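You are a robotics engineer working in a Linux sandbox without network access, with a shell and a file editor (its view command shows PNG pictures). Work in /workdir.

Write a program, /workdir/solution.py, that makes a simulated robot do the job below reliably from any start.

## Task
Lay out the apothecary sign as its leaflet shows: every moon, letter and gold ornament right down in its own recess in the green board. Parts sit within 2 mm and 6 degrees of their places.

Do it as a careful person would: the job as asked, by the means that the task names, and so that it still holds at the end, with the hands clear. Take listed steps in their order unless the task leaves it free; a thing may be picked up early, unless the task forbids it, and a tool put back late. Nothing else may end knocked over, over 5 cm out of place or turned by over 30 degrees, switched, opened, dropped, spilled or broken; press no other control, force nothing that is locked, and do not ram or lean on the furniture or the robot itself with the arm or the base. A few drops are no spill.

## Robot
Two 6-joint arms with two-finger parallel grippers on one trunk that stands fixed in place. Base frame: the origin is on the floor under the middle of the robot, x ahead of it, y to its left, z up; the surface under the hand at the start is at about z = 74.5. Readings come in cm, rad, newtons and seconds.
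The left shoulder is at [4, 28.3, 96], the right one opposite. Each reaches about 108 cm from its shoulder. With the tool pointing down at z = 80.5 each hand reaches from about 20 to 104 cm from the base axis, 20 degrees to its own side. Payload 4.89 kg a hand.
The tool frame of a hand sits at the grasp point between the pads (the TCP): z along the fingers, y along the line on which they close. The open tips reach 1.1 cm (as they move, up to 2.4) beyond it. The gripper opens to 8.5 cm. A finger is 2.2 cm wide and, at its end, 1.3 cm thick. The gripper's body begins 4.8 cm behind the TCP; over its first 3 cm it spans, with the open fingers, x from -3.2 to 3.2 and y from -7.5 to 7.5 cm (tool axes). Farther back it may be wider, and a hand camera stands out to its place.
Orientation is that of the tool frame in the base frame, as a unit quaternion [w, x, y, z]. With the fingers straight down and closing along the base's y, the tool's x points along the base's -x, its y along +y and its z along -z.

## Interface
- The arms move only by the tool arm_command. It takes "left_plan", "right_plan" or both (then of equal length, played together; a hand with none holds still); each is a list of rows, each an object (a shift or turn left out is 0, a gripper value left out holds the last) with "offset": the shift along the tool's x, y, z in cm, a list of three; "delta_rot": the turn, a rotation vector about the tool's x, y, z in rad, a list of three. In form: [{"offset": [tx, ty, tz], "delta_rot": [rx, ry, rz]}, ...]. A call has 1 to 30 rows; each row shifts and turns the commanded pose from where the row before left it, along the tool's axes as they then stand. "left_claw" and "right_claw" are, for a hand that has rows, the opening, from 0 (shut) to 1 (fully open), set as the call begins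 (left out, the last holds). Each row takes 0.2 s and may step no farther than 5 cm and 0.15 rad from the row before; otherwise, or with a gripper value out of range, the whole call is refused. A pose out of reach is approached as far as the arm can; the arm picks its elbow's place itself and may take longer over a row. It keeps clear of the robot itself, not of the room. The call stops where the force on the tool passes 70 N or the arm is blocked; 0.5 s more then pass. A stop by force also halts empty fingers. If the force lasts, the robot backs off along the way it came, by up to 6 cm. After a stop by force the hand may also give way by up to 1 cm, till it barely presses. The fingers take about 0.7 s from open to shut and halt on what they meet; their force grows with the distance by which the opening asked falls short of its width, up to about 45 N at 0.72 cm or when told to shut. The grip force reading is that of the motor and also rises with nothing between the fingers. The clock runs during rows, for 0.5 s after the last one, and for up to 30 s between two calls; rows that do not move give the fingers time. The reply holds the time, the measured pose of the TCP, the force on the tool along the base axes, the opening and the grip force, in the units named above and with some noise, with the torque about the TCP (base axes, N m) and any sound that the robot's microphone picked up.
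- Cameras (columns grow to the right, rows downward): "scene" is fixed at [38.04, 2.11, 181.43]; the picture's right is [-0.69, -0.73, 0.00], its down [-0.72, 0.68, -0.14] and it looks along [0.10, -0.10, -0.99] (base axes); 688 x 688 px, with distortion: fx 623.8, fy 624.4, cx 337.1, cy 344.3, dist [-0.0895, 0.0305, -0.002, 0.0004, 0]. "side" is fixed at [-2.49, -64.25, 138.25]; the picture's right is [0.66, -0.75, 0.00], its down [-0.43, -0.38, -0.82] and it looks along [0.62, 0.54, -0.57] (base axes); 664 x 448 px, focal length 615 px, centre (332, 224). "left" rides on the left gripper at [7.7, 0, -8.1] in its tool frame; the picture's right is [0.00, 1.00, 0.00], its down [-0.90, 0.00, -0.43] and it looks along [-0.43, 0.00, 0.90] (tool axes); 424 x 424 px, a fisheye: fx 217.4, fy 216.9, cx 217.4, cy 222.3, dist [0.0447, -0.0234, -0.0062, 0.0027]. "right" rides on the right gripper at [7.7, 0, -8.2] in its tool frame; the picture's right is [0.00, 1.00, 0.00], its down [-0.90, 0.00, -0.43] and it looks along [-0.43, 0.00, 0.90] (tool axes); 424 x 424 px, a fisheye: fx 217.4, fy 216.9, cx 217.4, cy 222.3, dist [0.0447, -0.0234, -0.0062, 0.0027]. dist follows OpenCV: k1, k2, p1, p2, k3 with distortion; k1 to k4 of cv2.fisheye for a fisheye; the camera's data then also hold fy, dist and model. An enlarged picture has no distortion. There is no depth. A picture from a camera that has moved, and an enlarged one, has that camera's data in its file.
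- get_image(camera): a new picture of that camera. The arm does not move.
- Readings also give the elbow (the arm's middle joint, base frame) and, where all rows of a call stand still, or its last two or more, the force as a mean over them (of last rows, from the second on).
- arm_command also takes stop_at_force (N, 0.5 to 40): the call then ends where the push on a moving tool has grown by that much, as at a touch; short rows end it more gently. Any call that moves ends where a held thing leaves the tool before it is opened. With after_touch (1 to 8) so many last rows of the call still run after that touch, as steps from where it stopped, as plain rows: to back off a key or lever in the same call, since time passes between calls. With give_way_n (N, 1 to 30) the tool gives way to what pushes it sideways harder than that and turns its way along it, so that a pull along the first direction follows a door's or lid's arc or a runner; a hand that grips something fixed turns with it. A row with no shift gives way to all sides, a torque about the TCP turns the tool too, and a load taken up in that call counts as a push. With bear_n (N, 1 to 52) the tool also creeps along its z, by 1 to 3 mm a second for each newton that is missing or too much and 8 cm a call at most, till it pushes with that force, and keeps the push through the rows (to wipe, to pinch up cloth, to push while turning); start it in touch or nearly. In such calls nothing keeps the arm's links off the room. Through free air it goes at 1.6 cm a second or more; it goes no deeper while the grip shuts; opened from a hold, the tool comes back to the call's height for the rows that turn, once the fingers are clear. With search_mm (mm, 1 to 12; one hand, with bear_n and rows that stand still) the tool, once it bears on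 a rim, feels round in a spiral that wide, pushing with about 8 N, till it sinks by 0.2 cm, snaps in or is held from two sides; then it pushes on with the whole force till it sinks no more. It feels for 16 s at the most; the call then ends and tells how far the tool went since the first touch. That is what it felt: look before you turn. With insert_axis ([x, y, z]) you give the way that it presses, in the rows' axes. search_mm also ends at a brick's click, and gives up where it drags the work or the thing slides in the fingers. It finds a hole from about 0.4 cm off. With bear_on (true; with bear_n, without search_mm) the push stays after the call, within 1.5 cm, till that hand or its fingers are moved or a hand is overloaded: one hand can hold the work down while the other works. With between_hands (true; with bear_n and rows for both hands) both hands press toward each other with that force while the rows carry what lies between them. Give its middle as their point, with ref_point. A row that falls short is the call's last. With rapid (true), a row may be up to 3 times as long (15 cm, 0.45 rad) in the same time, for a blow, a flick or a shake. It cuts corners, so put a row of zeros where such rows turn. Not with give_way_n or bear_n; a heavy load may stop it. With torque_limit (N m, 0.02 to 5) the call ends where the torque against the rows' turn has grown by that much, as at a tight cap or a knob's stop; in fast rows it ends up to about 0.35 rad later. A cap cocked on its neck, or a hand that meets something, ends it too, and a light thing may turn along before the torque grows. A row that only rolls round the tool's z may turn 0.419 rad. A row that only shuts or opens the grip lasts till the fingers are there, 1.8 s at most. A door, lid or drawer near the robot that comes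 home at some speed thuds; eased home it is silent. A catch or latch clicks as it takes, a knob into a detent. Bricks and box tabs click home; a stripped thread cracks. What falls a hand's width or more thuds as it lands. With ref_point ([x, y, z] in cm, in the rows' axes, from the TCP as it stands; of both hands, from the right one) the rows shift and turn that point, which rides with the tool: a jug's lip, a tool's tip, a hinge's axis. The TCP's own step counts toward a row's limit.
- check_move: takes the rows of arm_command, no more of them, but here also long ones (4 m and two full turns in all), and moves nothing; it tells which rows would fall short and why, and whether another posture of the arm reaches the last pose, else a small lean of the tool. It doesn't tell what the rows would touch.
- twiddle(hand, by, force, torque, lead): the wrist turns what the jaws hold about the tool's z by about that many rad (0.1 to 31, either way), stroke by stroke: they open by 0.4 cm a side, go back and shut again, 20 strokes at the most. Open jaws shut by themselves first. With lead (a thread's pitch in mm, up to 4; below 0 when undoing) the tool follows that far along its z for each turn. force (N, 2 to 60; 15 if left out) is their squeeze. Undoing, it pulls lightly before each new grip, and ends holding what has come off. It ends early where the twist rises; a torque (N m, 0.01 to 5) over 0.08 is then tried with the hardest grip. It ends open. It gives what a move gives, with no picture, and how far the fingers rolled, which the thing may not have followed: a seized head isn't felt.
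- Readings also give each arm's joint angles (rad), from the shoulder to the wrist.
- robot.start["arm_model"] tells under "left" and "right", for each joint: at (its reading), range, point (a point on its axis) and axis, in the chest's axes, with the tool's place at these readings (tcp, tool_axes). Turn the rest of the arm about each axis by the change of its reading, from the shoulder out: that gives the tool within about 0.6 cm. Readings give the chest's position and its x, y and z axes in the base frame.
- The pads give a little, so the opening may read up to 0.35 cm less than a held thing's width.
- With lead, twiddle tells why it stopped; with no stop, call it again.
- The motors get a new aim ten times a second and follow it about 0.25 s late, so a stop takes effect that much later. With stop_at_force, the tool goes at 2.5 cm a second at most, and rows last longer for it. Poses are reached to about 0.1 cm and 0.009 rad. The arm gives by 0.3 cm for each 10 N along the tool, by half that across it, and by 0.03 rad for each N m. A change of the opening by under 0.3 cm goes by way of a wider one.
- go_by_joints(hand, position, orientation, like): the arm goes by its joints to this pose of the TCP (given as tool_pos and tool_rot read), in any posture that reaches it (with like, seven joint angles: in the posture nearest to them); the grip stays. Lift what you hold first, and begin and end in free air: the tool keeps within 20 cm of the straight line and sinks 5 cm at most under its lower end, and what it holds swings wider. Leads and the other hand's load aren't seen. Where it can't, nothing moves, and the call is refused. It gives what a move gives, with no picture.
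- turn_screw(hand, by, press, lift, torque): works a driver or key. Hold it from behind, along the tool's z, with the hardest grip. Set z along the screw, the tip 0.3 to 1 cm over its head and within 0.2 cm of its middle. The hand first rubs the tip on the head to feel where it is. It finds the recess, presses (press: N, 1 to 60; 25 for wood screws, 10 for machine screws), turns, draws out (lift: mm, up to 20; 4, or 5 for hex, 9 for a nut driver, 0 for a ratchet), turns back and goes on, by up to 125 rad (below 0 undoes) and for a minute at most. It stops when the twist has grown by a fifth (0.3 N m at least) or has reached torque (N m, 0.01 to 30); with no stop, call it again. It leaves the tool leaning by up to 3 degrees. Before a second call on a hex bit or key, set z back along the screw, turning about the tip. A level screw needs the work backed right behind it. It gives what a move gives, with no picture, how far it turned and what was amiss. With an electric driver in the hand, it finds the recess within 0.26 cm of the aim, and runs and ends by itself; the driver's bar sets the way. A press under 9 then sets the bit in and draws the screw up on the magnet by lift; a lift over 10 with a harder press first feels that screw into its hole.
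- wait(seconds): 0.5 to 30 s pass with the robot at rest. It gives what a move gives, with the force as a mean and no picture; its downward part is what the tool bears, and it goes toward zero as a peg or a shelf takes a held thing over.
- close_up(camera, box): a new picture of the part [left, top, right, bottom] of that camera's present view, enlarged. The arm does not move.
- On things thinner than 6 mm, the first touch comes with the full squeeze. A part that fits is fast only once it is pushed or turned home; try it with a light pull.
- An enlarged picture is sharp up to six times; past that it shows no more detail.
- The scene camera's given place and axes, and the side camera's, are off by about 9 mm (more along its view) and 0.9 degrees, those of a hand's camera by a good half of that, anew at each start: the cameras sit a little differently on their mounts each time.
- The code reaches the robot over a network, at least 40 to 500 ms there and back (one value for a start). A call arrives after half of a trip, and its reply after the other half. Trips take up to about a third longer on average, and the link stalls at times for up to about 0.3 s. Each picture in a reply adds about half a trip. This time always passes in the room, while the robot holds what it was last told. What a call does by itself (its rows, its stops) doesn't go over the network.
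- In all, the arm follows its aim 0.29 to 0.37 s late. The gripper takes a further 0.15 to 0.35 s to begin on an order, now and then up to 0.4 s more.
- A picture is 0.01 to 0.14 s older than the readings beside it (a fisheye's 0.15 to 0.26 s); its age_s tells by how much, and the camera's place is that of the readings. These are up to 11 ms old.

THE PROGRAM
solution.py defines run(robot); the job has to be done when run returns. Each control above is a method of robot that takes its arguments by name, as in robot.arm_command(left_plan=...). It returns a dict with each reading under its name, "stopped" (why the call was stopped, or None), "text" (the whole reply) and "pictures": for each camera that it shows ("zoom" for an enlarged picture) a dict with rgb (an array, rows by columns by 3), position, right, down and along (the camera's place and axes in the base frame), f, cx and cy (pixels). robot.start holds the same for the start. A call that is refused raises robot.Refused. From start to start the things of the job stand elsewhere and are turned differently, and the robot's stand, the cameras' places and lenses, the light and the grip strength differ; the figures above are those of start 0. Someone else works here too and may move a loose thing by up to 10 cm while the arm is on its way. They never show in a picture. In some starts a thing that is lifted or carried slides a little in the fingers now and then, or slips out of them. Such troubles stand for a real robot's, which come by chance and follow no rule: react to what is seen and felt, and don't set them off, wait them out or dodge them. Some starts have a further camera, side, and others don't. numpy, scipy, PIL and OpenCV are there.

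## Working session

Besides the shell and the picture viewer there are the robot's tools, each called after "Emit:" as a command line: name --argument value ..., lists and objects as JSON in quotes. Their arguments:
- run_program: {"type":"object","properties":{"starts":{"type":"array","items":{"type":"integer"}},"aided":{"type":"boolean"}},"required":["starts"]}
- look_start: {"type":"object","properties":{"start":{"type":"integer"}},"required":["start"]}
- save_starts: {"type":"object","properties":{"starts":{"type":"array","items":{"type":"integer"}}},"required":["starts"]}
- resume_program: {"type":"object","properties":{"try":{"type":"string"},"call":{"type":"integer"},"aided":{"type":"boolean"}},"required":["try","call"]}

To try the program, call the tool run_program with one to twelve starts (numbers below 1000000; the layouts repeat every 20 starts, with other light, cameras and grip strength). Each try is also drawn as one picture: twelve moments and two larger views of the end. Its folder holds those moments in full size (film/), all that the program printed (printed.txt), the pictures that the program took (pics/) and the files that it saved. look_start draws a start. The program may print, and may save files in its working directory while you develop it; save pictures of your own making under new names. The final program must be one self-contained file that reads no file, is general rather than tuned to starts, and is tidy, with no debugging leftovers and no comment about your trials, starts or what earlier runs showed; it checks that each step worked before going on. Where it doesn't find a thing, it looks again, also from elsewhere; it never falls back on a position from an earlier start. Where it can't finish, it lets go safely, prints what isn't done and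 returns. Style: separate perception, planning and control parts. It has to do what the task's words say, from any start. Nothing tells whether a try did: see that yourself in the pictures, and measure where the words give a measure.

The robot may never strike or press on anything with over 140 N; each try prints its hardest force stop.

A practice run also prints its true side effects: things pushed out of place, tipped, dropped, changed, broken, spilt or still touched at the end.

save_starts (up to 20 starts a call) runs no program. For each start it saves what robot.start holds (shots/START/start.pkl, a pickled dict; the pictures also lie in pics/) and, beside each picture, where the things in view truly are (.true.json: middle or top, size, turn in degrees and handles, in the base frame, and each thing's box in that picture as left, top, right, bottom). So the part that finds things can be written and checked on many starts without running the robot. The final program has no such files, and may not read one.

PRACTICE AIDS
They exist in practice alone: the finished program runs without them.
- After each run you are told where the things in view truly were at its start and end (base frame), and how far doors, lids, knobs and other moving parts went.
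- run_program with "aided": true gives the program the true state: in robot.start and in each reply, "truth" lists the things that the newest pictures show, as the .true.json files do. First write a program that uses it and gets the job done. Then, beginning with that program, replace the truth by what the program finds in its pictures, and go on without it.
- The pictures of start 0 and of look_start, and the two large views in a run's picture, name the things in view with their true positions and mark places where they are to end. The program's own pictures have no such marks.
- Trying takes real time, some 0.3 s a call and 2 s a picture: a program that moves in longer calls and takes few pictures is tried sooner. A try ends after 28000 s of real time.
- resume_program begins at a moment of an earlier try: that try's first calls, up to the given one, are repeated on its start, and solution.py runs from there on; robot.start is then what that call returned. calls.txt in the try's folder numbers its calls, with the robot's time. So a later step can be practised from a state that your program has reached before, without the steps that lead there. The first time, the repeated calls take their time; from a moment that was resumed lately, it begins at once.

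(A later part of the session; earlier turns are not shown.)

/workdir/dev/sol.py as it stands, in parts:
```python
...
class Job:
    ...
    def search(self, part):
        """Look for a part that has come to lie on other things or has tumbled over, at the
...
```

Emit:
run_program --starts '[6,9,11,13,16,18]' --aided true

```text
start 6: the program ran to its end; ended at 1888 s after 720 calls; force stops 0; side effects: none; picture: runs/028_start6/film.png
truly, at the start (base frame, cm): recessed sign board middle [50.3, 4.9, 75.2], turned -91.0 degrees; full moon middle [40.0, 44.4, 75.1], turned -91.0 degrees; gibbous moon middle [38.6, -23.9, 75.1], turned 177.0 degrees; half moon middle [49.1, -33.2, 75.1], turned -165.0 degrees; thick crescent moon middle [38.0, 28.0, 75.1], turned -77.0 degrees; crescent moon middle [53.3, -21.5, 75.1], turned -32.0 degrees; thin crescent moon middle [44.6, 29.6, 75.1], turned -132.0 degrees; sign letter a middle [74.0, 35.2, 75.1], turned -160.0 degrees; sign letter f middle [54.8, 27.4, 75.1], turned 37.0 degrees; sign letter a middle [41.8, -31.6, 75.1], turned -24.0 degrees; sign letter e middle [47.6, 43.5, 75.1], turned 42.0 degrees; sign letter r middle [39.8, 37.2, 75.1], turned 176.0 degrees; sign letter i middle [57.3, -32.9, 75.1], turned -86.0 degrees; sign letter e middle [46.9, -25.6, 75.1], turned -91.0 degrees; sign letter s middle [45.6, -19.6, 75.1], turned 129.0 degrees; gold scroll middle [62.6, -22.1, 75.2], turned 173.0 degrees
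truly, at the end (base frame, cm): recessed sign board middle [50.4, 4.8, 75.2], turned -91.0 degrees; full moon middle [40.0, 44.4, 75.1], turned -91.0 degrees; gibbous moon middle [44.3, 13.1, 75.7], turned -92.0 degrees; half moon middle [44.6, -4.2, 76.3], turned -166.0 degrees; thick crescent moon middle [49.3, 1.6, 76.3], turned 159.0 degrees; crescent moon middle [51.5, 12.3, 76.3], turned 179.0 degrees; thin crescent moon middle [47.0, 29.1, 75.1], turned -98.0 degrees; sign letter a middle [74.0, 35.2, 75.1], turned -160.0 degrees; sign letter f middle [43.6, 1.6, 76.2], turned -158.0 degrees; sign letter a middle [41.8, -31.6, 75.1], turned -24.0 degrees; sign letter e middle [47.6, 43.5, 75.1], turned 42.0 degrees; sign letter r middle [49.8, 4.6, 75.7], turned -92.0 degrees; sign letter i middle [55.9, -14.5, 75.1], turned -92.0 degrees; sign letter e middle [46.9, -25.6, 75.1], turned -91.0 degrees; sign letter s middle [45.6, -19.6, 75.1], turned 129.0 degrees; gold scroll middle [62.6, -22.1, 75.2], turned 173.0 degrees
s.
Not done: the letter E is not in its recess.
Not done: the letter F is not in its recess.
Not done: the letter A is not in its recess.
Not done: the gold crest is not in its recess.
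Not done: the left gold scroll is not in its recess.
Not done: the right gold scroll is not in its recess.
cpu 314
...................................................................................................
...................................................................................................
...................................................................................................
...................................................................................................
...................................................................................................
...................................................................................................
...................................................................................................
...................................................................................................
...................................................................................................
...................................................................................................
...................................................................................................
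...................................................................................................
...................................................................................................
...................................................................................................
...................................................................................................
...................................................................................................
...................................................................................................
...................................................................................................
...................................................................................................
...................................................................................................
...................................................................................................
...................................................................................................

start 9: the program ran to its end; ended at 1019 s after 430 calls; force stops 0; side effects: none; picture: runs/028_start9/film.png
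truly, at the start (base frame, cm): recessed sign board middle [69.0, 2.7, 75.2], turned -90.0 degrees; full moon middle [54.4, 40.6, 75.1], turned -60.0 degrees; gibbous moon middle [54.6, -27.6, 75.1], turned 168.0 degrees; half moon middle [74.1, -30.7, 75.1], turned 43.0 degrees; thick crescent moon middle [52.5, 27.2, 75.1], turned -74.0 degrees; crescent moon middle [61.3, -26.2, 75.1], turned 124.0 degrees; thin crescent moon middle [62.4, 25.7, 75.1], turned 14.0 degrees; sign letter a middle [77.9, 40.9, 75.1], turned 146.0 degrees; sign letter f middle [60.5, 30.5, 75.1], turned -86.0 degrees; sign letter a middle [60.3, -35.4, 75.1], turned -103.0 degrees; sign letter e middle [65.9, 43.9, 75.1], turned 151.0 degrees; sign letter r middle [54.1, 33.2, 75.1], turned 20.0 degrees; sign letter i middle [89.5, -33.1, 75.1], turned 60.0 degrees; sign letter e middle [69.2, -24.6, 75.1], turned -177.0 degrees; sign letter s middle [58.0, -19.2, 75.1], turned 62.0 degrees; gold scroll middle [79.7, -22.1, 75.2], turned -66.0 degrees
truly, at the end (base frame, cm): recessed sign board middle [69.0, 2.7, 75.2], turned -90.0 degrees; full moon middle [54.4, 40.6, 75.1], turned -60.0 degrees; gibbous moon middle [62.8, 10.9, 75.7], turned -91.0 degrees; half moon middle [74.1, -30.7, 75.1], turned 43.0 degrees; thick crescent moon middle [52.5, 27.2, 75.1], turned -74.0 degrees; crescent moon middle [62.9, -4.6, 75.7], turned -89.0 degrees; thin crescent moon middle [56.6, -24.6, 75.1], turned -154.0 degrees; sign letter a middle [77.9, 40.9, 75.1], turned 146.0 degrees; sign letter f middle [60.5, 30.5, 75.1], turned -86.0 degrees; sign letter a middle [60.3, -35.4, 75.1], turned -103.0 degrees; sign letter e middle [65.9, 43.9, 75.1], turned 151.0 degrees; sign letter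 r middle [68.5, 2.4, 75.7], turned -90.0 degrees; sign letter i middle [89.5, -33.1, 75.1], turned 60.0 degrees; sign letter e middle [69.2, -24.6, 75.1], turned -177.0 degrees; sign letter s middle [58.0, -19.2, 75.1], turned 62.0 degrees; gold scroll middle [79.7, -22.1, 75.2], turned -66.0 degrees
s.
Not done: the letter E is not in its recess.
Not done: the letter F is not in its recess.
Not done: the letter A is not in its recess.
Not done: the gold crest is not in its recess.
Not done: the left gold scroll is not in its recess.
Not done: the right gold scroll is not in its recess.
cpu 177
...................................................................................................
...................................................................................................
...................................................................................................
...................................................................................................
...................................................................................................
...................................................................................................
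...................................................................................................
...................................................................................................
...................................................................................................
...................................................................................................
...................................................................................................
...................................................................................................
...................................................................................................
...................................................................................................
...................................................................................................
...................................................................................................
...................................................................................................
...................................................................................................
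...................................................................................................
...................................................................................................
...................................................................................................
...................................................................................................

start 11: the program ran to its end; ended at 1634 s after 668 calls; force stops 0; side effects: none; picture: runs/028_start11/film.png
truly, at the start (base frame, cm): recessed sign board middle [58.0, 9.7, 75.2], turned -92.0 degrees; full moon middle [41.0, 46.2, 75.1], turned -81.0 degrees; gibbous moon middle [47.6, -22.3, 75.1], turned -29.0 degrees; half moon middle [68.9, -24.9, 75.1], turned -89.0 degrees; thick crescent moon middle [44.1, 32.1, 75.1], turned 120.0 degrees; crescent moon middle [54.6, -17.4, 75.1], turned -129.0 degrees; thin crescent moon middle [46.3, 38.2, 75.1], turned -3.0 degrees; sign letter a middle [70.4, 47.5, 75.1], turned 111.0 degrees; sign letter f middle [53.8, 34.8, 75.1], turned 77.0 degrees; sign letter a middle [46.4, -31.3, 75.1], turned 132.0 degrees; sign letter e middle [51.5, 45.5, 75.1], turned 126.0 degrees; sign letter r middle [40.9, 39.3, 75.1], turned -133.0 degrees; sign letter i middle [75.7, -29.9, 75.1], turned -174.0 degrees; sign letter e middle [65.2, -14.7, 75.1], turned -32.0 degrees; sign letter s middle [41.5, -16.7, 75.1], turned -111.0 degrees; gold scroll middle [59.5, -27.6, 75.2], turned -136.0 degrees
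truly, at the end (base frame, cm): recessed sign board middle [58.0, 9.7, 75.2], turned -92.0 degrees; full moon middle [41.0, 46.2, 75.1], turned -81.0 degrees; gibbous moon middle [52.2, 18.1, 75.7], turned -93.0 degrees; half moon middle [63.7, -13.0, 75.1], turned 16.0 degrees; thick crescent moon middle [50.2, -1.9, 76.2], turned 139.0 degrees; crescent moon middle [55.0, 5.8, 76.3], turned 72.0 degrees; thin crescent moon middle [64.2, 13.8, 76.2], turned 12.0 degrees; sign letter a middle [70.4, 47.5, 75.1], turned 111.0 degrees; sign letter f middle [67.1, 29.3, 75.1], turned 116.0 degrees; sign letter a middle [46.4, -31.3, 75.1], turned 132.0 degrees; sign letter e middle [51.5, 45.5, 75.1], turned 126.0 degrees; sign letter r middle [50.4, 1.3, 76.3], turned 21.0 degrees; sign letter i middle [56.9, 1.3, 76.3], turned 0.0 degrees; sign letter e middle [57.6, 12.8, 75.7], turned -93.0 degrees; sign letter s middle [41.5, -16.7, 75.1], turned -111.0 degrees; gold scroll middle [59.5, -27.6, 75.2], turned -136.0 degrees
s.
Not done: the letter R is not in its recess.
Not done: the letter F is not in its recess.
Not done: the letter A is not in its recess.
Not done: the gold crest is not in its recess.
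Not done: the left gold scroll is not in its recess.
Not done: the right gold scroll is not in its recess.
cpu 340
...................................................................................................
...................................................................................................
...................................................................................................
...................................................................................................
...................................................................................................
...................................................................................................
...................................................................................................
...................................................................................................
...................................................................................................
...................................................................................................
...................................................................................................
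...................................................................................................
...................................................................................................
...................................................................................................
...................................................................................................
...................................................................................................
...................................................................................................
...................................................................................................
...................................................................................................
...................................................................................................
...................................................................................................
...................................................................................................

start 13: the program ran to its end; ended at 1586 s after 668 calls; force stops 0; side effects: none; picture: runs/028_start13/film.png
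truly, at the start (base frame, cm): recessed sign board middle [60.8, 3.3, 75.2], turned -90.0 degrees; full moon middle [41.5, 43.2, 75.1], turned -2.0 degrees; gibbous moon middle [51.2, -31.4, 75.1], turned 62.0 degrees; half moon middle [64.8, -37.0, 75.1], turned 114.0 degrees; thick crescent moon middle [40.7, 32.8, 75.1], turned 146.0 degrees; crescent moon middle [54.1, -23.2, 75.1], turned 173.0 degrees; thin crescent moon middle [54.9, 31.3, 75.1], turned -143.0 degrees; sign letter a middle [62.2, 41.1, 75.1], turned -105.0 degrees; sign letter f middle [50.7, 25.7, 75.1], turned -98.0 degrees; sign letter a middle [44.4, -39.0, 75.1], turned -178.0 degrees; sign letter e middle [49.0, 41.6, 75.1], turned -177.0 degrees; sign letter r middle [45.4, 24.8, 75.1], turned 0.0 degrees; sign letter i middle [63.2, -20.5, 75.1], turned -140.0 degrees; sign letter e middle [47.1, -25.1, 75.1], turned -112.0 degrees; sign letter s middle [41.1, -17.3, 75.1], turned -68.0 degrees; gold scroll middle [70.1, -24.0, 75.2], turned 102.0 degrees
truly, at the end (base frame, cm): recessed sign board middle [60.8, 3.3, 75.2], turned -90.0 degrees; full moon middle [41.5, 43.2, 75.1], turned -2.0 degrees; gibbous moon middle [51.2, -31.4, 75.1], turned 62.0 degrees; half moon middle [58.9, -24.5, 75.1], turned 118.0 degrees; thick crescent moon middle [66.2, 23.3, 75.2], turned 119.0 degrees; crescent moon middle [56.3, 33.4, 75.3], turned -23.0 degrees; thin crescent moon middle [67.1, -15.5, 75.1], turned -96.0 degrees; sign letter a middle [62.2, 41.1, 75.1], turned -105.0 degrees; sign letter f middle [59.9, 10.2, 76.2], turned -58.0 degrees; sign letter a middle [44.4, -39.0, 75.1], turned -178.0 degrees; sign letter e middle [49.0, 41.6, 75.1], turned -177.0 degrees;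 sign letter r middle [60.3, 3.0, 75.7], turned -93.0 degrees; sign letter i middle [59.0, 1.3, 76.3], turned -107.0 degrees; sign letter e middle [47.1, -25.1, 75.1], turned -112.0 degrees; sign letter s middle [60.2, -6.5, 75.7], turned -90.0 degrees; gold scroll middle [70.1, -24.0, 75.2], turned 102.0 degrees
s.
Not done: the letter E is not in its recess.
Not done: the letter F is not in its recess.
Not done: the letter A is not in its recess.
Not done: the gold crest is not in its recess.
Not done: the left gold scroll is not in its recess.
Not done: the right gold scroll is not in its recess.
cpu 274
...................................................................................................
...................................................................................................
...................................................................................................
...................................................................................................
...................................................................................................
...................................................................................................
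...................................................................................................
...................................................................................................
...................................................................................................
...................................................................................................
...................................................................................................
...................................................................................................
...................................................................................................
...................................................................................................
...................................................................................................
...................................................................................................
...................................................................................................
...................................................................................................
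...................................................................................................
...................................................................................................
...................................................................................................
...................................................................................................

start 16: the program ran to its end; ended at 2072 s after 877 calls; force stops 0; side effects: none; picture: runs/028_start16/film.png
truly, at the start (base frame, cm): recessed sign board middle [58.4, 7.8, 75.2], turned -87.0 degrees; full moon middle [41.9, 48.6, 75.1], turned -145.0 degrees; gibbous moon middle [45.3, -20.6, 75.1], turned -180.0 degrees; half moon middle [51.9, -30.1, 75.1], turned -129.0 degrees; thick crescent moon middle [42.4, 33.9, 75.1], turned -81.0 degrees; crescent moon middle [53.5, -21.0, 75.1], turned 98.0 degrees; thin crescent moon middle [45.9, 38.2, 75.1], turned 104.0 degrees; sign letter a middle [67.4, 41.2, 75.1], turned -115.0 degrees; sign letter f middle [53.1, 30.9, 75.1], turned -34.0 degrees; sign letter a middle [57.9, -15.1, 75.1], turned -169.0 degrees; sign letter e middle [52.3, 42.7, 75.1], turned -168.0 degrees; sign letter r middle [39.4, 39.7, 75.1], turned -22.0 degrees; sign letter i middle [80.3, -22.5, 75.1], turned 91.0 degrees; sign letter e middle [63.1, -23.9, 75.1], turned -78.0 degrees; sign letter s middle [39.1, -11.1, 75.1], turned 47.0 degrees; gold scroll middle [61.0, -30.9, 75.2], turned 148.0 degrees
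truly, at the end (base frame, cm): recessed sign board middle [58.5, 7.9, 75.2], turned -87.0 degrees; full moon middle [41.9, 48.6, 75.1], turned -145.0 degrees; gibbous moon middle [51.9, 15.8, 75.7], turned -87.0 degrees; half moon middle [51.6, -0.7, 76.3], turned 170.0 degrees; thick crescent moon middle [65.6, 26.8, 75.1], turned -88.0 degrees; crescent moon middle [54.8, -22.5, 75.3], turned 83.0 degrees; thin crescent moon middle [46.0, -16.3, 75.1], turned -28.0 degrees; sign letter a middle [67.4, 41.2, 75.1], turned -115.0 degrees; sign letter f middle [55.9, 4.3, 76.3], turned 148.0 degrees; sign letter a middle [57.9, -15.1, 75.1], turned -169.0 degrees; sign letter e middle [52.3, 42.7, 75.1], turned -168.0 degrees; sign letter r middle [58.0, 7.6, 75.7], turned -87.0 degrees; sign letter i middle [65.7, -11.2, 75.1], turned 94.0 degrees; sign letter e middle [63.1, -23.9, 75.1], turned -78.0 degrees; sign letter s middle [39.1, -11.1, 75.1], turned 47.0 degrees; gold scroll middle [61.0, -30.9, 75.2], turned 148.0 degrees
s.
Not done: the letter E is not in its recess.
Not done: the letter F is not in its recess.
Not done: the letter A is not in its recess.
Not done: the gold crest is not in its recess.
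Not done: the left gold scroll is not in its recess.
Not done: the right gold scroll is not in its recess.
cpu 386
...................................................................................................
...................................................................................................
...................................................................................................
...................................................................................................
...................................................................................................
...................................................................................................
...................................................................................................
...................................................................................................
...................................................................................................
...................................................................................................
...................................................................................................
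...................................................................................................
...................................................................................................
...................................................................................................
...................................................................................................
...................................................................................................
...................................................................................................
...................................................................................................
...................................................................................................
...................................................................................................
...................................................................................................
...................................................................................................

start 18: the program ran to its end; ended at 825 s after 357 calls; force stops 0; side effects: none; picture: runs/028_start18/film.png
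truly, at the start (base frame, cm): recessed sign board middle [61.2, -7.5, 75.2], turned -90.0 degrees; full moon middle [48.7, 27.2, 75.1], turned -88.0 degrees; gibbous moon middle [49.4, -33.0, 75.1], turned -77.0 degrees; half moon middle [51.0, -42.7, 75.1], turned 153.0 degrees; thick crescent moon middle [46.4, 13.5, 75.1], turned -85.0 degrees; crescent moon middle [68.3, -34.9, 75.1], turned -24.0 degrees; thin crescent moon middle [63.6, 24.0, 75.1], turned 95.0 degrees; sign letter a middle [53.9, 21.0, 75.1], turned -130.0 degrees; sign letter f middle [62.6, 17.8, 75.1], turned -88.0 degrees; sign letter a middle [44.4, -44.2, 75.1], turned 128.0 degrees; sign letter e middle [57.1, 30.4, 75.1], turned 85.0 degrees; sign letter r middle [47.3, 21.3, 75.1], turned 118.0 degrees; sign letter i middle [71.1, -41.7, 75.1], turned 44.0 degrees; sign letter e middle [60.2, -42.2, 75.1], turned -120.0 degrees; sign letter s middle [43.6, -25.9, 75.1], turned -75.0 degrees; gold scroll middle [76.3, -33.5, 75.2], turned 165.0 degrees
truly, at the end (base frame, cm): recessed sign board middle [61.2, -7.5, 75.2], turned -90.0 degrees; full moon middle [48.7, 27.2, 75.1], turned -88.0 degrees; gibbous moon middle [55.0, 0.7, 75.7], turned -90.0 degrees; half moon middle [51.0, -42.7, 75.1], turned 153.0 degrees; thick crescent moon middle [46.4, 13.5, 75.1], turned -85.0 degrees; crescent moon middle [54.9, -15.0, 75.7], turned -90.0 degrees; thin crescent moon middle [62.1, -32.1, 75.1], turned -45.0 degrees; sign letter a middle [53.9, 21.0, 75.1], turned -130.0 degrees; sign letter f middle [62.6, 17.8, 75.1], turned -88.0 degrees; sign letter a middle [44.4, -44.2, 75.1], turned 128.0 degrees; sign letter e middle [57.1, 30.4, 75.1], turned 85.0 degrees; sign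 letter r middle [47.3, 21.3, 75.1], turned 118.0 degrees; sign letter i middle [71.1, -41.7, 75.1], turned 44.0 degrees; sign letter e middle [60.2, -42.2, 75.1], turned -120.0 degrees; sign letter s middle [60.6, -17.3, 75.7], turned -89.0 degrees; gold scroll middle [76.3, -33.5, 75.2], turned 165.0 degrees
s.
Not done: the letter E is not in its recess.
Not done: the letter F is not in its recess.
Not done: the letter A is not in its recess.
Not done: the gold crest is not in its recess.
Not done: the left gold scroll is not in its recess.
Not done: the right gold scroll is not in its recess.
cpu 190
...................................................................................................
...................................................................................................
...................................................................................................
...................................................................................................
...................................................................................................
...................................................................................................
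...................................................................................................
...................................................................................................
...................................................................................................
...................................................................................................
...................................................................................................
...................................................................................................
...................................................................................................
...................................................................................................
...................................................................................................
...................................................................................................
...................................................................................................
...................................................................................................
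...................................................................................................
...................................................................................................
...................................................................................................
...................................................................................................
```

```bash
cd /workdir; cat > dev/gs.py <<'EOF'
import sys,glob,re
for f in sorted(glob.glob('runs/'+sys.argv[1]+'/printed.txt')):
    print('==',f)
    for l in open(f):
        l=l.rstrip()
        if 'SAMPLE' in l:
            d=eval(l.split('SAMPLE',1)[1]); t=d['truth']
            if t['tilt']%180>8 or not d['good']: print(l.split()[0],'SAMPLE',d['shape'],d['good'],t['centre'],t['tilt'],t['foot_top_z'])
        elif 'AFTER' in l:
            h,t=l.split(" {",1) if ' {' in l else (l,None); t=t and eval('{'+t)
            print(h,t and (t['centre'],t['tilt'],t['foot_top_z']))
        elif re.search('FAILED|GONE|DRAG|LOST|NO FLING|EASED|MISSED|Traceback|Error|OVER|TOUCH|Stopped',l) or 'ASIDE' in l: print(l[:150])
EOF
python3 dev/gs.py '028_*'
```

```text
== runs/028_start11/printed.txt
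[110] SAMPLE thin crescent True [61.1, 13.3, 76.2] 90 [75.6, 76.8]
[110] PLAN thin crescent (60.62 13.79 76.14 y129.9 t85.9) left g(2.54 -0.00 1.23 y0.0 t85.9) w3.61 o5.21 m0.63 s-4.15 ASIDE
[119]   LOST
[123]   MEASURE FAILED left thin crescent (60.61 13.76 74.51 y127.7 t0.0) d [0.0 0.0 0.0] l 0.00
[135] AFTER 1 thin crescent False (60.98 14.25 76.13 y103.1 t86.0) ([61.2, 13.6, 76.2], 90, [75.6, 76.8])
[135] PLAN thin crescent (60.98 14.25 76.13 y103.1 t86.0) left g(2.55 -0.00 1.23 y0.0 t86.0) w3.61 o5.21 m0.62 s-4.61 ASIDE
[144]   LOST
[148]   MEASURE FAILED left thin crescent (61.16 14.25 74.51 y103.1 t0.0) d [0.0 0.0 0.0] l -0.08
[160] AFTER 2 thin crescent False (61.53 14.38 76.13 y107.6 t86.4) ([61.7, 13.7, 76.2], 90, [75.6, 76.8])
[160] PLAN thin crescent (61.53 14.38 76.13 y107.6 t86.4) left g(2.55 -0.00 1.21 y0.0 t86.4) w3.61 o5.21 m0.60 s-5.14 ASIDE
[166]   PICK FAILED w 5.25
[170]   MEASURE FAILED left thin crescent (61.53 14.38 76.13 y107.6 t86.4) d [0.0 0.0 0.0] l 0.00
[182] AFTER 3 thin crescent False (61.53 14.39 76.15 y102.4 t86.2) ([61.7, 13.8, 76.2], 90, [75.6, 76.8])
[182] PLAN thin crescent (61.53 14.39 76.15 y102.4 t86.2) left g(2.54 -0.00 1.22 y0.0 t86.2) w3.61 o5.21 m0.62 s-5.62 ASIDE
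[188]   PICK FAILED w 5.23
[194] DRAG thin crescent (61.53 14.39 76.15 y102.4 t86.2) -> (64.03 14.39 76.15 y102.4 t86.2)
[199]   MEASURE FAILED left thin crescent (64.03 14.39 76.15 y102.4 t86.2) d [0.0 0.0 0.0] l 0.00
[211] AFTER 4 thin crescent False (64.03 14.46 76.13 y101.4 t85.9) ([64.2, 13.8, 76.2], 90, [75.6, 76.8])
[400] SAMPLE letter F True [63.2, 9.3, 76.1] 15 [75.1, 77.2]
[400] PLAN letter F (63.17 9.13 75.59 y90.1 t17.0) left g(-0.85 0.01 2.54 y-170.0 t16.7) w3.35 o4.95 m0.70 s-4.00 ASIDE
[412] AFTER 1 letter F True (69.78 24.49 74.51 y-92.7 t0.0) ([69.8, 24.5, 75.1], 0, [74.5, 75.8])
[457] SAMPLE letter F True [60.4, 11.1, 76.8] 90 [75.6, 78.1]
[457] PLAN letter F (60.11 11.74 76.86 y-165.1 t90.0) left g(2.03 0.66 0.65 y0.0 t90.0) w1.98 o3.58 m0.70 s-4.04 ASIDE
[469] AFTER 1 letter F True (67.06 29.34 74.51 y115.7 t0.0) ([67.1, 29.3, 75.1], 0, [74.5, 75.8])
[588] SAMPLE half moon True [57.7, 4.6, 76.7] 90 [75.6, 77.8]
[588] PLAN half moon (57.62 5.19 76.59 y-144.7 t87.3) left g(-3.11 -0.38 0.65 y96.6 t90.0) w1.30 o2.90 m0.15 s-4.51 ASIDE
[618] AFTER 1 half moon False (64.35 -12.62 75.57 y45.7 t88.1) ([65.1, -12.7, 75.6], 90, [74.5, 76.7])
[618] PLAN half moon (64.35 -12.62 75.57 y45.7 t88.1) right g(-1.42 -0.00 0.70 y180.0 t88.1) w4.32 o5.92 m0.50 s-4.43 ASIDE
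[631] AFTER 2 half moon True (63.86 -12.31 74.51 y111.6 t0.0) ([63.9, -12.3, 75.1], 0, [74.5, 75.8])
[654] SAMPLE half moon True [62.1, 10.4, 76.7] 90 [75.6, 77.8]
[654] PLAN half moon (61.93 11.13 76.64 y-23.8 t87.7) left g(-3.01 0.73 0.65 y77.0 t90.0) w1.30 o2.90 m0.19 s-4.48 ASIDE
[667] AFTER 1 half moon True (63.66 -12.99 74.51 y16.1 t0.0) ([63.7, -13.0, 75.1], 180, [74.5, 75.8])
== runs/028_start13/printed.txt
[201] SAMPLE thin crescent True [59.3, 5.5, 76.5] 28 [75.0, 78.0]
[201] PLAN thin crescent (59.35 5.27 75.98 y20.7 t27.9) left g(-0.19 -0.49 3.47 y-90.0 t26.1) w0.83 o2.43 m0.23 s-4.47 ASIDE
[214] AFTER 1 thin crescent True (67.04 -15.44 74.55 y-95.0 t0.0) ([67.1, -15.5, 75.1], 0, [74.5, 75.8])
[239] SAMPLE crescent True [61.2, -1.2, 76.4] 90 [75.6, 77.2]
[239] PLAN crescent (60.76 -0.70 76.39 y150.3 t86.3) left g(2.57 0.00 0.31 y0.0 t106.3) w4.08 o5.26 m0.54 s-4.15 ASIDE
[253] AFTER 1 crescent True (55.16 -20.31 74.55 y-149.7 t0.0) ([55.1, -20.3, 75.1], 180, [74.5, 75.8])
[276] SAMPLE crescent True [60.7, 10.0, 76.4] 90 [75.6, 77.2]
[276] PLAN crescent (61.01 10.61 76.38 y-157.8 t87.9) left g(-2.45 -0.01 0.74 y180.0 t87.9) w3.07 o4.67 m-0.03 s-4.73 ASIDE
[282]   PICK FAILED w 4.73
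[286]   MEASURE FAILED left crescent (61.01 10.61 76.38 y-157.8 t87.9) d [0.0 0.0 0.0] l 0.00
[298] AFTER 1 crescent False (60.67 10.76 76.34 y-33.9 t87.5) ([60.7, 10.0, 76.4], 90, [75.6, 77.2])
[298] PLAN crescent (60.67 10.76 76.34 y-33.9 t87.5) left g(-2.82 0.79 0.65 y74.2 t90.0) w1.30 o2.90 m-0.19 s-4.91 ASIDE
[326] AFTER 2 crescent False (54.35 33.06 75.26 y-177.0 t89.6) ([54.0, 32.4, 75.3], 90, [74.5, 76.1])
[326] PLAN crescent (54.35 33.06 75.26 y-177.0 t89.6) left g(-1.65 -0.00 1.06 y180.0 t89.6) w4.00 o5.60 m0.36 s-4.75 ASIDE
[332]   PICK FAILED w 5.63
[336]   MEASURE FAILED left crescent (54.35 33.06 75.26 y-177.0 t89.6) d [0.0 0.0 0.0] l 0.00
[348] AFTER 3 crescent False (53.96 31.86 75.29 y157.3 t90.0) ([54.1, 32.4, 75.3], 90, [74.5, 76.1])
[348] PLAN crescent (53.96 31.86 75.29 y157.3 t90.0) left g(-3.11 0.12 0.65 y-92.2 t90.0) w1.30 o2.90 m-0.40 s-5.30 ASIDE
[354]   PICK FAILED w 2.87
[360] DRAG crescent (53.96 31.86 75.29 y157.3 t90.0) -> (56.27 32.81 75.29 y157.3 t90.0)
[365]   MEASURE FAILED left crescent (56.27 32.81 75.29 y157.3 t90.0) d [0.0 0.0 0.0] l 0.00
[377] AFTER 4 crescent False (56.13 32.82 75.27 y144.7 t89.5) ([56.3, 33.4, 75.3], 90, [74.5, 76.1])
[564] SAMPLE thick crescent True [55.4, 6.4, 76.1] 148 [74.9, 77.3]
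[564] PLAN thick crescent (55.62 6.74 75.62 y75.0 t31.3) left g(1.20 -0.00 2.53 y180.0 t31.2) w4.27 o5.87 m0.60 s-4.06 ASIDE
[576] AFTER 1 thick crescent True (66.16 23.40 74.55 y119.1 t0.0) ([66.2, 23.3, 75.2], 180, [74.5, 75.8])
[624] SAMPLE half moon True [64.6, 3.3, 76.7] 90 [75.6, 77.8]
[624] PLAN half moon (64.79 4.01 76.65 y-160.0 t87.6) left g(-3.04 -0.68 0.65 y102.0 t90.0) w1.30 o2.90 m0.19 s-4.53 ASIDE
[654] AFTER 1 half moon False (59.45 -22.66 75.59 y-73.1 t88.2) ([60.0, -22.9, 75.6], 90, [74.5, 76.7])
[654] PLAN half moon (59.45 -22.66 75.59 y-73.1 t88.2) right g(-1.43 -0.00 0.70 y180.0 t88.2) w4.32 o5.92 m0.49 s-4.39 ASIDE
[667] AFTER 2 half moon True (58.91 -24.41 74.55 y117.4 t0.0) ([58.9, -24.5, 75.1], 180, [74.5, 75.8])
== runs/028_start16/printed.txt
[134] SAMPLE thin crescent True [54.8, -2.7, 76.2] 90 [75.6, 76.8]
[134] PLAN thin crescent (54.14 -2.60 76.14 y175.7 t86.4) right g(2.32 -0.00 -0.46 y0.0 t106.4) w3.61 o4.64 m0.54 s-4.12 ASIDE
[146] AFTER 1 thin crescent True (44.50 -14.92 74.50 y-86.0 t0.0) ([44.5, -15.0, 75.1], 0, [74.5, 75.8])
[168] SAMPLE thin crescent True [60.8, -0.4, 76.2] 90 [75.6, 76.8]
[168] PLAN thin crescent (60.42 -0.91 76.09 y-133.3 t86.7) right g(2.34 -0.00 -0.06 y0.0 t106.7) w3.61 o4.62 m0.57 s-4.12 ASIDE
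[179] AFTER 1 thin crescent True (64.62 -12.17 74.50 y-58.0 t0.0) ([64.6, -12.2, 75.1], 0, [74.5, 75.8])
[201] SAMPLE thin crescent True [56.9, 4.8, 76.1] 100 [75.2, 77.1]
[201] PLAN thin crescent (56.26 4.69 75.91 y-145.5 t78.1) left g(2.64 -0.00 1.21 y0.0 t78.0) w3.61 o5.21 m0.16 s-4.64 ASIDE
[208]   MOVE MISSED (46.75 -17.37 82.52 y-147.6 t64.1) (48.10 -14.46 82.56 y-151.4 t55.6)
[208]   EASED (45.95 -12.38 82.56 y-151.4 t0.0)
[210]   MOVE MISSED (46.75 -17.37 82.52 y-147.6 t64.1) (46.49 -16.16 82.66 y-148.2 t48.4)
[212]   MOVE MISSED (46.75 -17.37 82.52 y-147.6 t64.1) (46.59 -16.24 82.62 y-148.3 t48.8)
[212]   EASED (44.52 -14.08 82.62 y-148.3 t0.0)
[214]   MOVE MISSED (46.75 -17.37 82.52 y-147.6 t64.1) (46.17 -16.43 82.53 y-147.8 t47.7)
[219]   MOVE MISSED (44.31 -17.63 84.50 y-147.8 t47.7) (46.25 -16.51 79.36 y-147.8 t47.6)
[220]   MOVE MISSED (46.25 -16.51 84.50 y-147.8 t47.6) (46.25 -16.52 80.02 y-147.8 t47.6)
[220]   EASED (44.20 -14.34 84.50 y-147.8 t0.0)
[254] AFTER 1 thin crescent False (44.74 -17.49 75.08 y13.5 t88.6) ([45.3, -17.2, 75.1], 90, [74.5, 75.7])
[254] PLAN thin crescent (44.74 -17.49 75.08 y13.5 t88.6) left g(-1.80 -0.00 1.09 y180.0 t88.6) w3.61 o5.21 m0.22 s-4.87 ASIDE
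[261]   PICK FAILED w 5.22
[267] DRAG thin crescent (44.74 -17.49 75.08 y13.5 t88.6) -> (47.24 -17.49 75.08 y13.5 t88.6)
[272]   MEASURE FAILED right thin crescent (47.24 -17.49 75.08 y13.5 t88.6) d [0.0 0.0 0.0] l 0.00
[284] AFTER 2 thin crescent False (46.50 -17.45 75.08 y-1.0 t88.0) ([47.1, -17.2, 75.1], 90, [74.5, 75.7])
[284] PLAN thin crescent (46.50 -17.45 75.08 y-1.0 t88.0) left g(-1.79 -0.00 1.11 y180.0 t88.0) w3.61 o5.13 m0.26 s-5.36 ASIDE
[291]   MOVE MISSED (46.59 -16.82 81.64 y-146.1 t67.3) (46.95 -16.86 81.61 y-147.5 t48.7)
[291]   EASED (44.89 -14.69 81.64 y-147.5 t0.0)
[293]   MOVE MISSED (46.59 -16.82 81.64 y-146.1 t67.3) (46.10 -16.17 81.64 y-146.3 t47.3)
[295]   MOVE MISSED (46.59 -16.82 81.64 y-146.1 t67.3) (46.09 -16.16 81.62 y-146.4 t47.2)
[295]   EASED (44.03 -13.99 81.64 y-146.4 t0.0)
[297]   MOVE MISSED (46.59 -16.82 81.64 y-146.1 t67.3) (45.72 -16.00 81.61 y-146.3 t47.1)
[302]   MOVE MISSED (43.88 -17.20 84.50 y-146.3 t47.1) (45.46 -16.20 76.89 y-146.4 t47.1)
[303]   MOVE MISSED (45.46 -16.20 84.50 y-146.4 t47.1) (45.43 -16.20 77.27 y-146.3 t46.9)
[303]   EASED (43.39 -14.01 84.50 y-146.3 t0.0)
[324] AFTER 3 thin crescent False (46.00 -15.83 74.89 y33.0 t41.8) ([46.4, -15.6, 75.3], 43, [74.4, 76.2])
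[324] PLAN thin crescent (46.00 -15.83 74.89 y33.0 t41.8) right g(-0.73 -0.00 2.05 y0.0 t41.8) w3.61 o5.09 m0.61 s-5.02 ASIDE
[336] AFTER 4 thin crescent True (46.03 -16.24 74.50 y-27.4 t0.0) ([46.0, -16.3, 75.1], 0, [74.5, 75.8])
[383] SAMPLE crescent True [55.3, 6.5, 76.6] 90 [74.9, 78.2]
[383] PLAN crescent (55.26 7.21 76.48 y179.2 t86.2) left g(2.50 -2.17 0.65 y-116.9 t90.0) w1.30 o2.90 m-0.27 s-4.90 ASIDE
[394] AFTER 1 crescent True (70.43 29.61 74.50 y-170.0 t0.0) ([70.4, 29.6, 75.1], 180, [74.5, 75.8])
[416] SAMPLE crescent True [62.7, 8.5, 76.1] 42 [75.0, 77.1]
[416] PLAN crescent (62.87 8.88 75.54 y66.3 t40.5) left g(2.16 0.00 1.87 y0.0 t60.5) w4.08 o5.11 m0.55 s-4.23 ASIDE
[427] AFTER 1 crescent True (65.29 27.07 74.50 y120.7 t0.0) ([65.3, 27.1, 75.1], 0, [74.5, 75.8])
[450] SAMPLE crescent True [51.3, -3.3, 76.4] 90 [75.6, 77.2]
[450] PLAN crescent (51.04 -2.67 76.36 y-84.2 t87.1) right g(-1.54 0.00 1.13 y180.0 t87.1) w4.08 o5.35 m0.53 s-4.19 ASIDE
[459]   LOST
[463]   MEASURE FAILED right crescent (50.91 -2.73 74.50 y-82.9 t0.0) d [0.0 0.0 0.0] l -0.32
[475] AFTER 1 crescent False (50.52 -2.91 76.37 y-78.8 t87.1) ([50.8, -3.5, 76.4], 90, [75.6, 77.2])
[475] PLAN crescent (50.52 -2.91 76.37 y-78.8 t87.1) right g(-1.53 0.00 1.13 y180.0 t87.1) w4.08 o5.68 m0.54 s-4.63 ASIDE
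[481]   PICK FAILED w 5.71
[487] DRAG crescent (50.52 -2.91 76.37 y-78.8 t87.1) -> (53.02 -2.91 76.37 y-78.8 t87.1)
[492]   MEASURE FAILED right crescent (53.02 -2.91 76.37 y-78.8 t87.1) d [0.0 0.0 0.0] l 0.00
[504] AFTER 2 crescent False (52.29 -2.82 76.36 y-79.7 t87.3) ([52.6, -3.4, 76.4], 90, [75.6, 77.2])
[504] PLAN crescent (52.29 -2.82 76.36 y-79.7 t87.3) right g(-1.54 0.00 1.12 y180.0 t87.3) w4.08 o5.68 m0.52 s-5.16 ASIDE
[513]   LOST
[517]   MEASURE FAILED right crescent (52.41 -2.86 74.50 y-79.7 t0.0) d [0.0 0.0 0.0] l -0.24
[529] AFTER 3 crescent False (52.38 -2.74 76.38 y-101.3 t87.9) ([52.6, -3.4, 76.4], 90, [75.6, 77.2])
[529] PLAN crescent (52.38 -2.74 76.38 y-101.3 t87.9) left g(-2.68 -1.50 0.65 y-68.3 t90.0) w1.30 o2.90 m-0.53 s-5.44 ASIDE
[559] AFTER 4 crescent False (54.15 -22.28 75.25 y-62.3 t88.5) ([54.8, -22.5, 75.3], 90, [74.5, 76.1])
[627] SAMPLE letter I True [57.2, 2.9, 76.3] 19 [75.2, 77.4]
[627] PLAN letter I (57.12 3.15 75.68 y76.0 t18.3) left g(0.48 0.24 2.27 y-154.0 t18.3) w3.68 o5.28 m0.70 s-3.98 ASIDE
[639] AFTER 1 letter I True (65.72 -11.17 74.50 y94.2 t0.0) ([65.7, -11.2, 75.1], 0, [74.5, 75.8])
[686] SAMPLE letter F True [55.6, 7.7, 76.7] 24 [75.6, 77.8]
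[686] PLAN letter F (55.85 7.83 76.06 y34.6 t23.3) left g(1.70 0.66 2.33 y0.0 t23.3) w1.98 o3.58 m0.58 s-4.06 ASIDE
[697] AFTER 1 letter F True (65.70 26.88 74.50 y-88.5 t0.0) ([65.7, 26.9, 75.1], 0, [74.5, 75.8])
[743] SAMPLE thick crescent True [56.6, 14.4, 76.6] 90 [75.6, 77.5]
[743] PLAN thick crescent (56.35 15.07 76.46 y-30.3 t87.5) left g(-3.25 0.13 0.65 y87.8 t90.0) w1.30 o2.90 m-0.18 s-4.78 ASIDE
[749]   PICK FAILED w 2.97
[753]   MEASURE FAILED left thick crescent (56.35 15.07 76.46 y-30.3 t87.5) d [0.0 0.0 0.0] l 0.00
[765] AFTER 1 thick crescent False (57.09 13.00 75.62 y111.7 t0.5) ([57.1, 13.0, 76.2], 0, [75.6, 76.9])
[776]   MOVE MISSED (52.47 5.41 78.91 y-175.4 t0.2) (52.51 5.45 79.74 y-175.3 t0.3)
[776]   INSERT FAILED
[784] AFTER 2 thick crescent True (65.64 26.92 74.50 y-56.9 t0.0) ([65.7, 26.9, 75.1], 0, [74.5, 75.8])
[806] SAMPLE thick crescent True [58.6, 6.0, 76.8] 24 [75.5, 78.1]
[806] PLAN thick crescent (58.53 6.26 76.23 y-104.5 t24.2) left g(-0.79 -0.00 2.68 y0.0 t22.7) w4.27 o5.87 m-0.08 s-4.81 ASIDE
[818] AFTER 1 thick crescent True (65.60 26.86 74.50 y-87.6 t0.0) ([65.6, 26.8, 75.1], 0, [74.5, 75.8])
[843] SAMPLE half moon True [56.6, 16.8, 76.7] 90 [75.6, 77.8]
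[843] PLAN half moon (56.72 17.44 76.61 y-135.7 t86.9) left g(-3.09 -0.16 0.65 y92.8 t90.0) w1.30 o2.90 m0.02 s-4.56 ASIDE
[854] AFTER 1 half moon True (50.83 32.59 74.50 y149.3 t0.0) ([50.9, 32.5, 75.1], 180, [74.5, 75.8])
== runs/028_start18/printed.txt
[121] SAMPLE thin crescent True [62.2, -12.6, 76.2] 90 [75.6, 76.8]
[121] PLAN thin crescent (61.49 -12.37 76.14 y-38.6 t87.1) right g(-2.67 -1.00 0.65 y110.8 t90.0) w1.30 o2.87 m-1.23 s-5.84 ASIDE
[149] AFTER 1 thin crescent False (61.40 -33.15 75.02 y19.2 t87.7) ([62.1, -33.2, 75.1], 90, [74.5, 75.7])
[149] PLAN thin crescent (61.40 -33.15 75.02 y19.2 t87.7) right g(-1.89 -0.00 1.13 y0.0 t87.7) w3.53 o5.13 m-1.11 s-5.77 ASIDE
[155]   PICK FAILED w 5.11
[161] DRAG thin crescent (61.40 -33.15 75.02 y19.2 t87.7) -> (63.71 -32.19 75.02 y19.2 t87.7)
[166]   MEASURE FAILED right thin crescent (63.71 -32.19 75.02 y19.2 t87.7) d [0.0 0.0 0.0] l 0.00
[178] AFTER 2 thin crescent False (62.84 -32.42 75.01 y-45.6 t87.6) ([63.5, -32.5, 75.1], 90, [74.5, 75.7])
[178] PLAN thin crescent (62.84 -32.42 75.01 y-45.6 t87.6) right g(-2.75 0.90 0.65 y-108.2 t90.0) w1.30 o2.76 m-1.33 s-6.13 ASIDE
[207] AFTER 3 thin crescent False (61.52 -32.23 74.98 y-17.4 t88.5) ([62.1, -31.8, 75.1], 90, [74.5, 75.7])
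[207] PLAN thin crescent (61.52 -32.23 74.98 y-17.4 t88.5) right g(-2.18 -0.00 0.31 y180.0 t88.5) w3.14 o4.74 m-1.11 s-6.37 ASIDE
[214]   PICK FAILED w 4.77
[220] DRAG thin crescent (61.52 -32.23 74.98 y-17.4 t88.5) -> (63.83 -31.28 74.98 y-17.4 t88.5)
[224]   MEASURE FAILED right thin crescent (63.83 -31.28 74.98 y-17.4 t88.5) d [0.0 0.0 0.0] l 0.00
[236] AFTER 4 thin crescent False (61.53 -32.49 75.00 y-20.7 t88.6) ([62.1, -32.1, 75.1], 90, [74.5, 75.7])
[248]   LOST
[284] SAMPLE crescent True [60.9, -14.1, 76.4] 89 [75.5, 77.2]
[284] PLAN crescent (60.33 -14.61 76.24 y-19.4 t87.4) right g(-2.96 -0.53 0.65 y-79.9 t90.0) w1.30 o2.90 m-0.19 s-4.83 ASIDE
[290]   PICK FAILED w 2.9
[294]   MEASURE FAILED right crescent (60.33 -14.61 76.24 y-19.4 t87.4) d [0.0 0.0 0.0] l 0.00
[306] AFTER 1 crescent False (60.35 -14.62 76.21 y9.0 t84.0) ([60.8, -14.1, 76.4], 86, [75.4, 77.3])
[306] PLAN crescent (60.35 -14.62 76.21 y9.0 t84.0) right g(-2.99 -0.32 0.65 y96.1 t90.0) w1.30 o2.90 m-0.28 s-5.28 ASIDE
[312]   PICK FAILED w 2.9
[318] DRAG crescent (60.35 -14.62 76.21 y9.0 t84.0) -> (61.31 -12.31 76.21 y9.0 t84.0)
[323]   MEASURE FAILED right crescent (61.31 -12.31 76.21 y9.0 t84.0) d [0.0 0.0 0.0] l 0.00
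[335] AFTER 2 crescent False (61.63 -12.47 75.59 y-118.8 t1.1) ([61.7, -12.5, 76.2], 180, [75.6, 76.9])
[356] AFTER 3 crescent False (54.85 -15.01 75.07 y-90.5 t1.5) ([54.9, -15.0, 75.7], 180, [75.1, 76.4])
Traceback (most recent call last):
ValueError: list.remove(x): x not in list
Stopped: ValueError('list.remove(x): x not in list')
== runs/028_start6/printed.txt
[147] SAMPLE thin crescent True [45.8, 7.9, 75.9] 122 [74.9, 76.9]
[147] PLAN thin crescent (45.53 7.48 75.59 y-137.9 t52.9) left g(2.22 -0.00 1.85 y180.0 t52.8) w3.61 o4.68 m0.37 s-4.25 ASIDE
[158] AFTER 1 thin crescent True (46.06 28.51 74.54 y55.0 t0.0) ([46.0, 28.5, 75.1], 180, [74.5, 75.8])
[202] SAMPLE thin crescent True [51.2, 1.3, 76.2] 86 [75.3, 77.1]
[202] PLAN thin crescent (50.70 1.12 76.03 y136.8 t84.2) right g(2.52 1.85 0.65 y-61.3 t90.0) w1.30 o2.66 m-1.59 s-6.24 ASIDE
[210]   MOVE MISSED (44.34 32.18 82.18 y-99.2 t44.8) (44.92 28.60 82.13 y-77.9 t39.6)
[210]   EASED (43.17 26.16 82.18 y-77.9 t0.0)
[212]   MOVE MISSED (44.34 32.18 82.18 y-99.2 t44.8) (44.04 30.69 82.21 y-93.5 t32.8)
[214]   MOVE MISSED (44.34 32.18 82.18 y-99.2 t44.8) (44.04 30.69 82.21 y-93.5 t32.7)
[214]   EASED (42.36 28.20 82.21 y-93.5 t0.0)
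[216]   MOVE MISSED (44.34 32.18 82.18 y-99.2 t44.8) (43.73 30.92 82.13 y-97.6 t31.4)
[220]   MOVE MISSED (42.18 31.12 84.54 y-97.6 t31.4) (43.69 30.83 81.53 y-97.6 t31.4)
[224] AFTER 1 thin crescent True (44.26 30.99 74.54 y-174.7 t0.0) ([44.6, 31.0, 75.3], 137, [74.4, 76.2])
[247] SAMPLE thin crescent True [51.6, 7.9, 76.2] 97 [75.3, 77.1]
[247] PLAN thin crescent (51.22 7.43 76.12 y152.7 t87.0) left g(2.60 -0.00 1.19 y0.0 t87.0) w3.61 o5.21 m0.51 s-4.14 ASIDE
[253]   PICK FAILED w 5.23
[257]   MEASURE FAILED left thin crescent (51.22 7.43 76.12 y152.7 t87.0) d [0.0 0.0 0.0] l 0.00
[269] AFTER 1 thin crescent False (51.81 7.15 76.12 y169.2 t89.4) ([52.1, 7.7, 76.2], 90, [75.6, 76.8])
[269] PLAN thin crescent (51.81 7.15 76.12 y169.2 t89.4) right g(2.35 -0.00 -0.19 y0.0 t109.4) w3.61 o4.65 m0.58 s-4.60 ASIDE
[282] AFTER 2 thin crescent True (47.06 29.07 74.54 y-97.8 t0.0) ([47.0, 29.1, 75.1], 0, [74.5, 75.8])
[308] SAMPLE crescent True [48.5, -1.8, 76.4] 92 [75.5, 77.3]
[308] PLAN crescent (48.42 -1.24 76.35 y87.4 t83.4) right g(1.98 0.00 0.88 y0.0 t83.4) w4.08 o5.68 m0.70 s-3.94 ASIDE
[339] AFTER 1 crescent False (56.80 -26.81 75.28 y86.1 t85.8) ([56.7, -27.4, 75.3], 90, [74.5, 76.1])
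[339] PLAN crescent (56.80 -26.81 75.28 y86.1 t85.8) right g(2.17 0.00 1.63 y180.0 t65.7) w4.08 o5.68 m0.58 s-4.30 ASIDE
[351] AFTER 2 crescent True (54.10 -20.59 74.54 y-151.6 t0.0) ([54.1, -20.6, 75.1], 0, [74.5, 75.8])
[373] SAMPLE crescent True [49.8, 11.7, 76.1] 112 [74.8, 77.4]
[373] PLAN crescent (50.19 12.21 75.83 y30.4 t71.8) left g(2.56 0.00 1.50 y0.0 t71.5) w4.08 o5.68 m0.45 s-4.18 ASIDE
[386] AFTER 1 crescent True (67.20 35.57 74.54 y89.9 t0.0) ([67.1, 35.6, 75.1], 180, [74.5, 75.8])
[396]   LOST
[457] SAMPLE letter I True [54.1, 5.4, 76.5] 90 [75.6, 77.3]
[457] PLAN letter I (53.75 5.82 76.39 y-42.9 t87.9) right g(-2.40 -0.00 0.74 y180.0 t87.9) w3.30 o4.90 m0.70 s-4.05 ASIDE
[469] AFTER 1 letter I True (56.10 -17.25 74.54 y118.6 t0.0) ([56.0, -17.3, 75.1], 180, [74.5, 75.8])
[513] SAMPLE letter I True [47.3, 4.8, 76.7] 161 [75.6, 77.9]
[513] PLAN letter I (47.59 4.90 76.13 y130.2 t18.7) left g(0.00 -1.08 2.59 y-90.0 t18.7) w1.70 o3.30 m0.66 s-3.94 ASIDE
[527] AFTER 1 letter I True (55.92 -14.53 74.54 y88.2 t0.0) ([55.9, -14.5, 75.1], 180, [74.5, 75.8])
[577] SAMPLE letter F True [50.4, 6.5, 76.8] 19 [75.6, 78.1]
[577] PLAN letter F (50.43 6.27 76.21 y-37.3 t18.3) left g(1.35 0.66 2.96 y0.0 t11.2) w1.98 o3.58 m0.52 s-4.09 ASIDE
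[589] AFTER 1 letter F True (58.10 23.56 74.54 y-91.4 t0.0) ([58.0, 23.6, 75.1], 0, [74.5, 75.8])
[613] PLAN thick crescent (38.01 28.01 74.54 y-76.4 t0.0) left g(-0.10 0.00 2.98 y90.0 t0.0) w1.72 o2.72 m0.83 s-3.55 ASIDE
[635] PLAN thick crescent (48.76 -3.98 75.64 y122.5 t0.0) right g(-0.10 0.00 2.98 y-90.0 t0.0) w1.72 o2.72 m0.83 s-3.77 ASIDE
[683] SAMPLE half moon True [49.8, 9.0, 76.6] 109 [75.0, 78.3]
[683] PLAN half moon (49.34 8.55 76.42 y-105.2 t74.6) left g(2.57 -0.00 1.40 y180.0 t54.2) w4.40 o5.82 m0.45 s-4.25 ASIDE
[695] AFTER 1 half moon True (57.06 25.49 74.54 y146.7 t0.0) ([57.0, 25.5, 75.1], 180, [74.5, 75.8])
== runs/028_start9/printed.txt
[75]   INSERT FAILED
[134]   LOST
[193] SAMPLE thin crescent True [69.1, 6.8, 76.2] 88 [75.5, 76.8]
[193] PLAN thin crescent (68.51 6.74 76.06 y-166.5 t84.7) left g(2.59 -0.00 1.29 y0.0 t84.7) w3.61 o5.21 m0.58 s-4.30 ASIDE
[200]   PICK FAILED w 5.24
[204]   MEASURE FAILED left thin crescent (68.51 6.74 76.06 y-166.5 t84.7) d [0.0 0.0 0.0] l 0.00
[216] AFTER 1 thin crescent False (68.39 6.93 76.10 y-117.7 t83.4) ([69.0, 7.0, 76.2], 87, [75.3, 77.1])
[216] PLAN thin crescent (68.39 6.93 76.10 y-117.7 t83.4) left g(2.45 -1.76 0.65 y-117.8 t90.0) w1.30 o2.37 m-1.61 s-6.47 ASIDE
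[244] AFTER 2 thin crescent False (75.58 23.85 75.06 y152.1 t87.5) ([76.1, 23.5, 75.1], 90, [74.5, 75.7])
[244] PLAN thin crescent (75.58 23.85 75.06 y152.1 t87.5) left g(2.29 -0.00 -0.08 y0.0 t107.5) w3.61 o4.64 m0.57 s-4.71 ASIDE
[255] AFTER 3 thin crescent True (72.50 25.71 74.51 y119.1 t0.0) ([72.5, 25.6, 75.1], 180, [74.5, 75.8])
[278] SAMPLE thin crescent True [59.7, -9.9, 76.2] 90 [75.6, 76.8]
[278] PLAN thin crescent (59.15 -10.08 76.16 y-146.5 t87.2) left g(2.24 -0.00 1.16 y0.0 t87.2) w3.61 o5.21 m0.54 s-4.32 ASIDE
[289]   MOVE MISSED (52.82 -26.77 84.51 y-149.2 t67.2) (52.90 -26.69 80.49 y-149.4 t67.0)
[290]   MOVE MISSED (52.90 -26.69 84.51 y-149.4 t67.0) (52.90 -26.69 80.48 y-149.4 t67.0)
[290]   EASED (50.91 -24.45 84.51 y-149.4 t0.0)
[294] AFTER 1 thin crescent True (56.60 -24.48 74.51 y-153.6 t0.0) ([56.6, -24.6, 75.1], 0, [74.5, 75.8])
[385] SAMPLE crescent True [66.9, 10.6, 76.3] 50 [75.0, 77.6]
[391] DRAG crescent (67.17 11.11 75.93 y-143.5 t48.7) -> (69.48 12.06 75.93 y-143.5 t48.7)
[395]   MEASURE FAILED left crescent (69.48 12.06 75.93 y-143.5 t48.7) d [0.0 0.0 0.0] l 0.00
[407] AFTER 1 crescent False (68.10 11.32 75.54 y-142.1 t0.2) ([68.1, 11.2, 76.2], 0, [75.6, 76.9])
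[429] AFTER 2 crescent False (62.88 -4.60 75.07 y-88.9 t1.5) ([62.9, -4.6, 75.7], 0, [75.1, 76.4])
Traceback (most recent call last):
ValueError: list.remove(x): x not in list
Stopped: ValueError('list.remove(x): x not in list')
```

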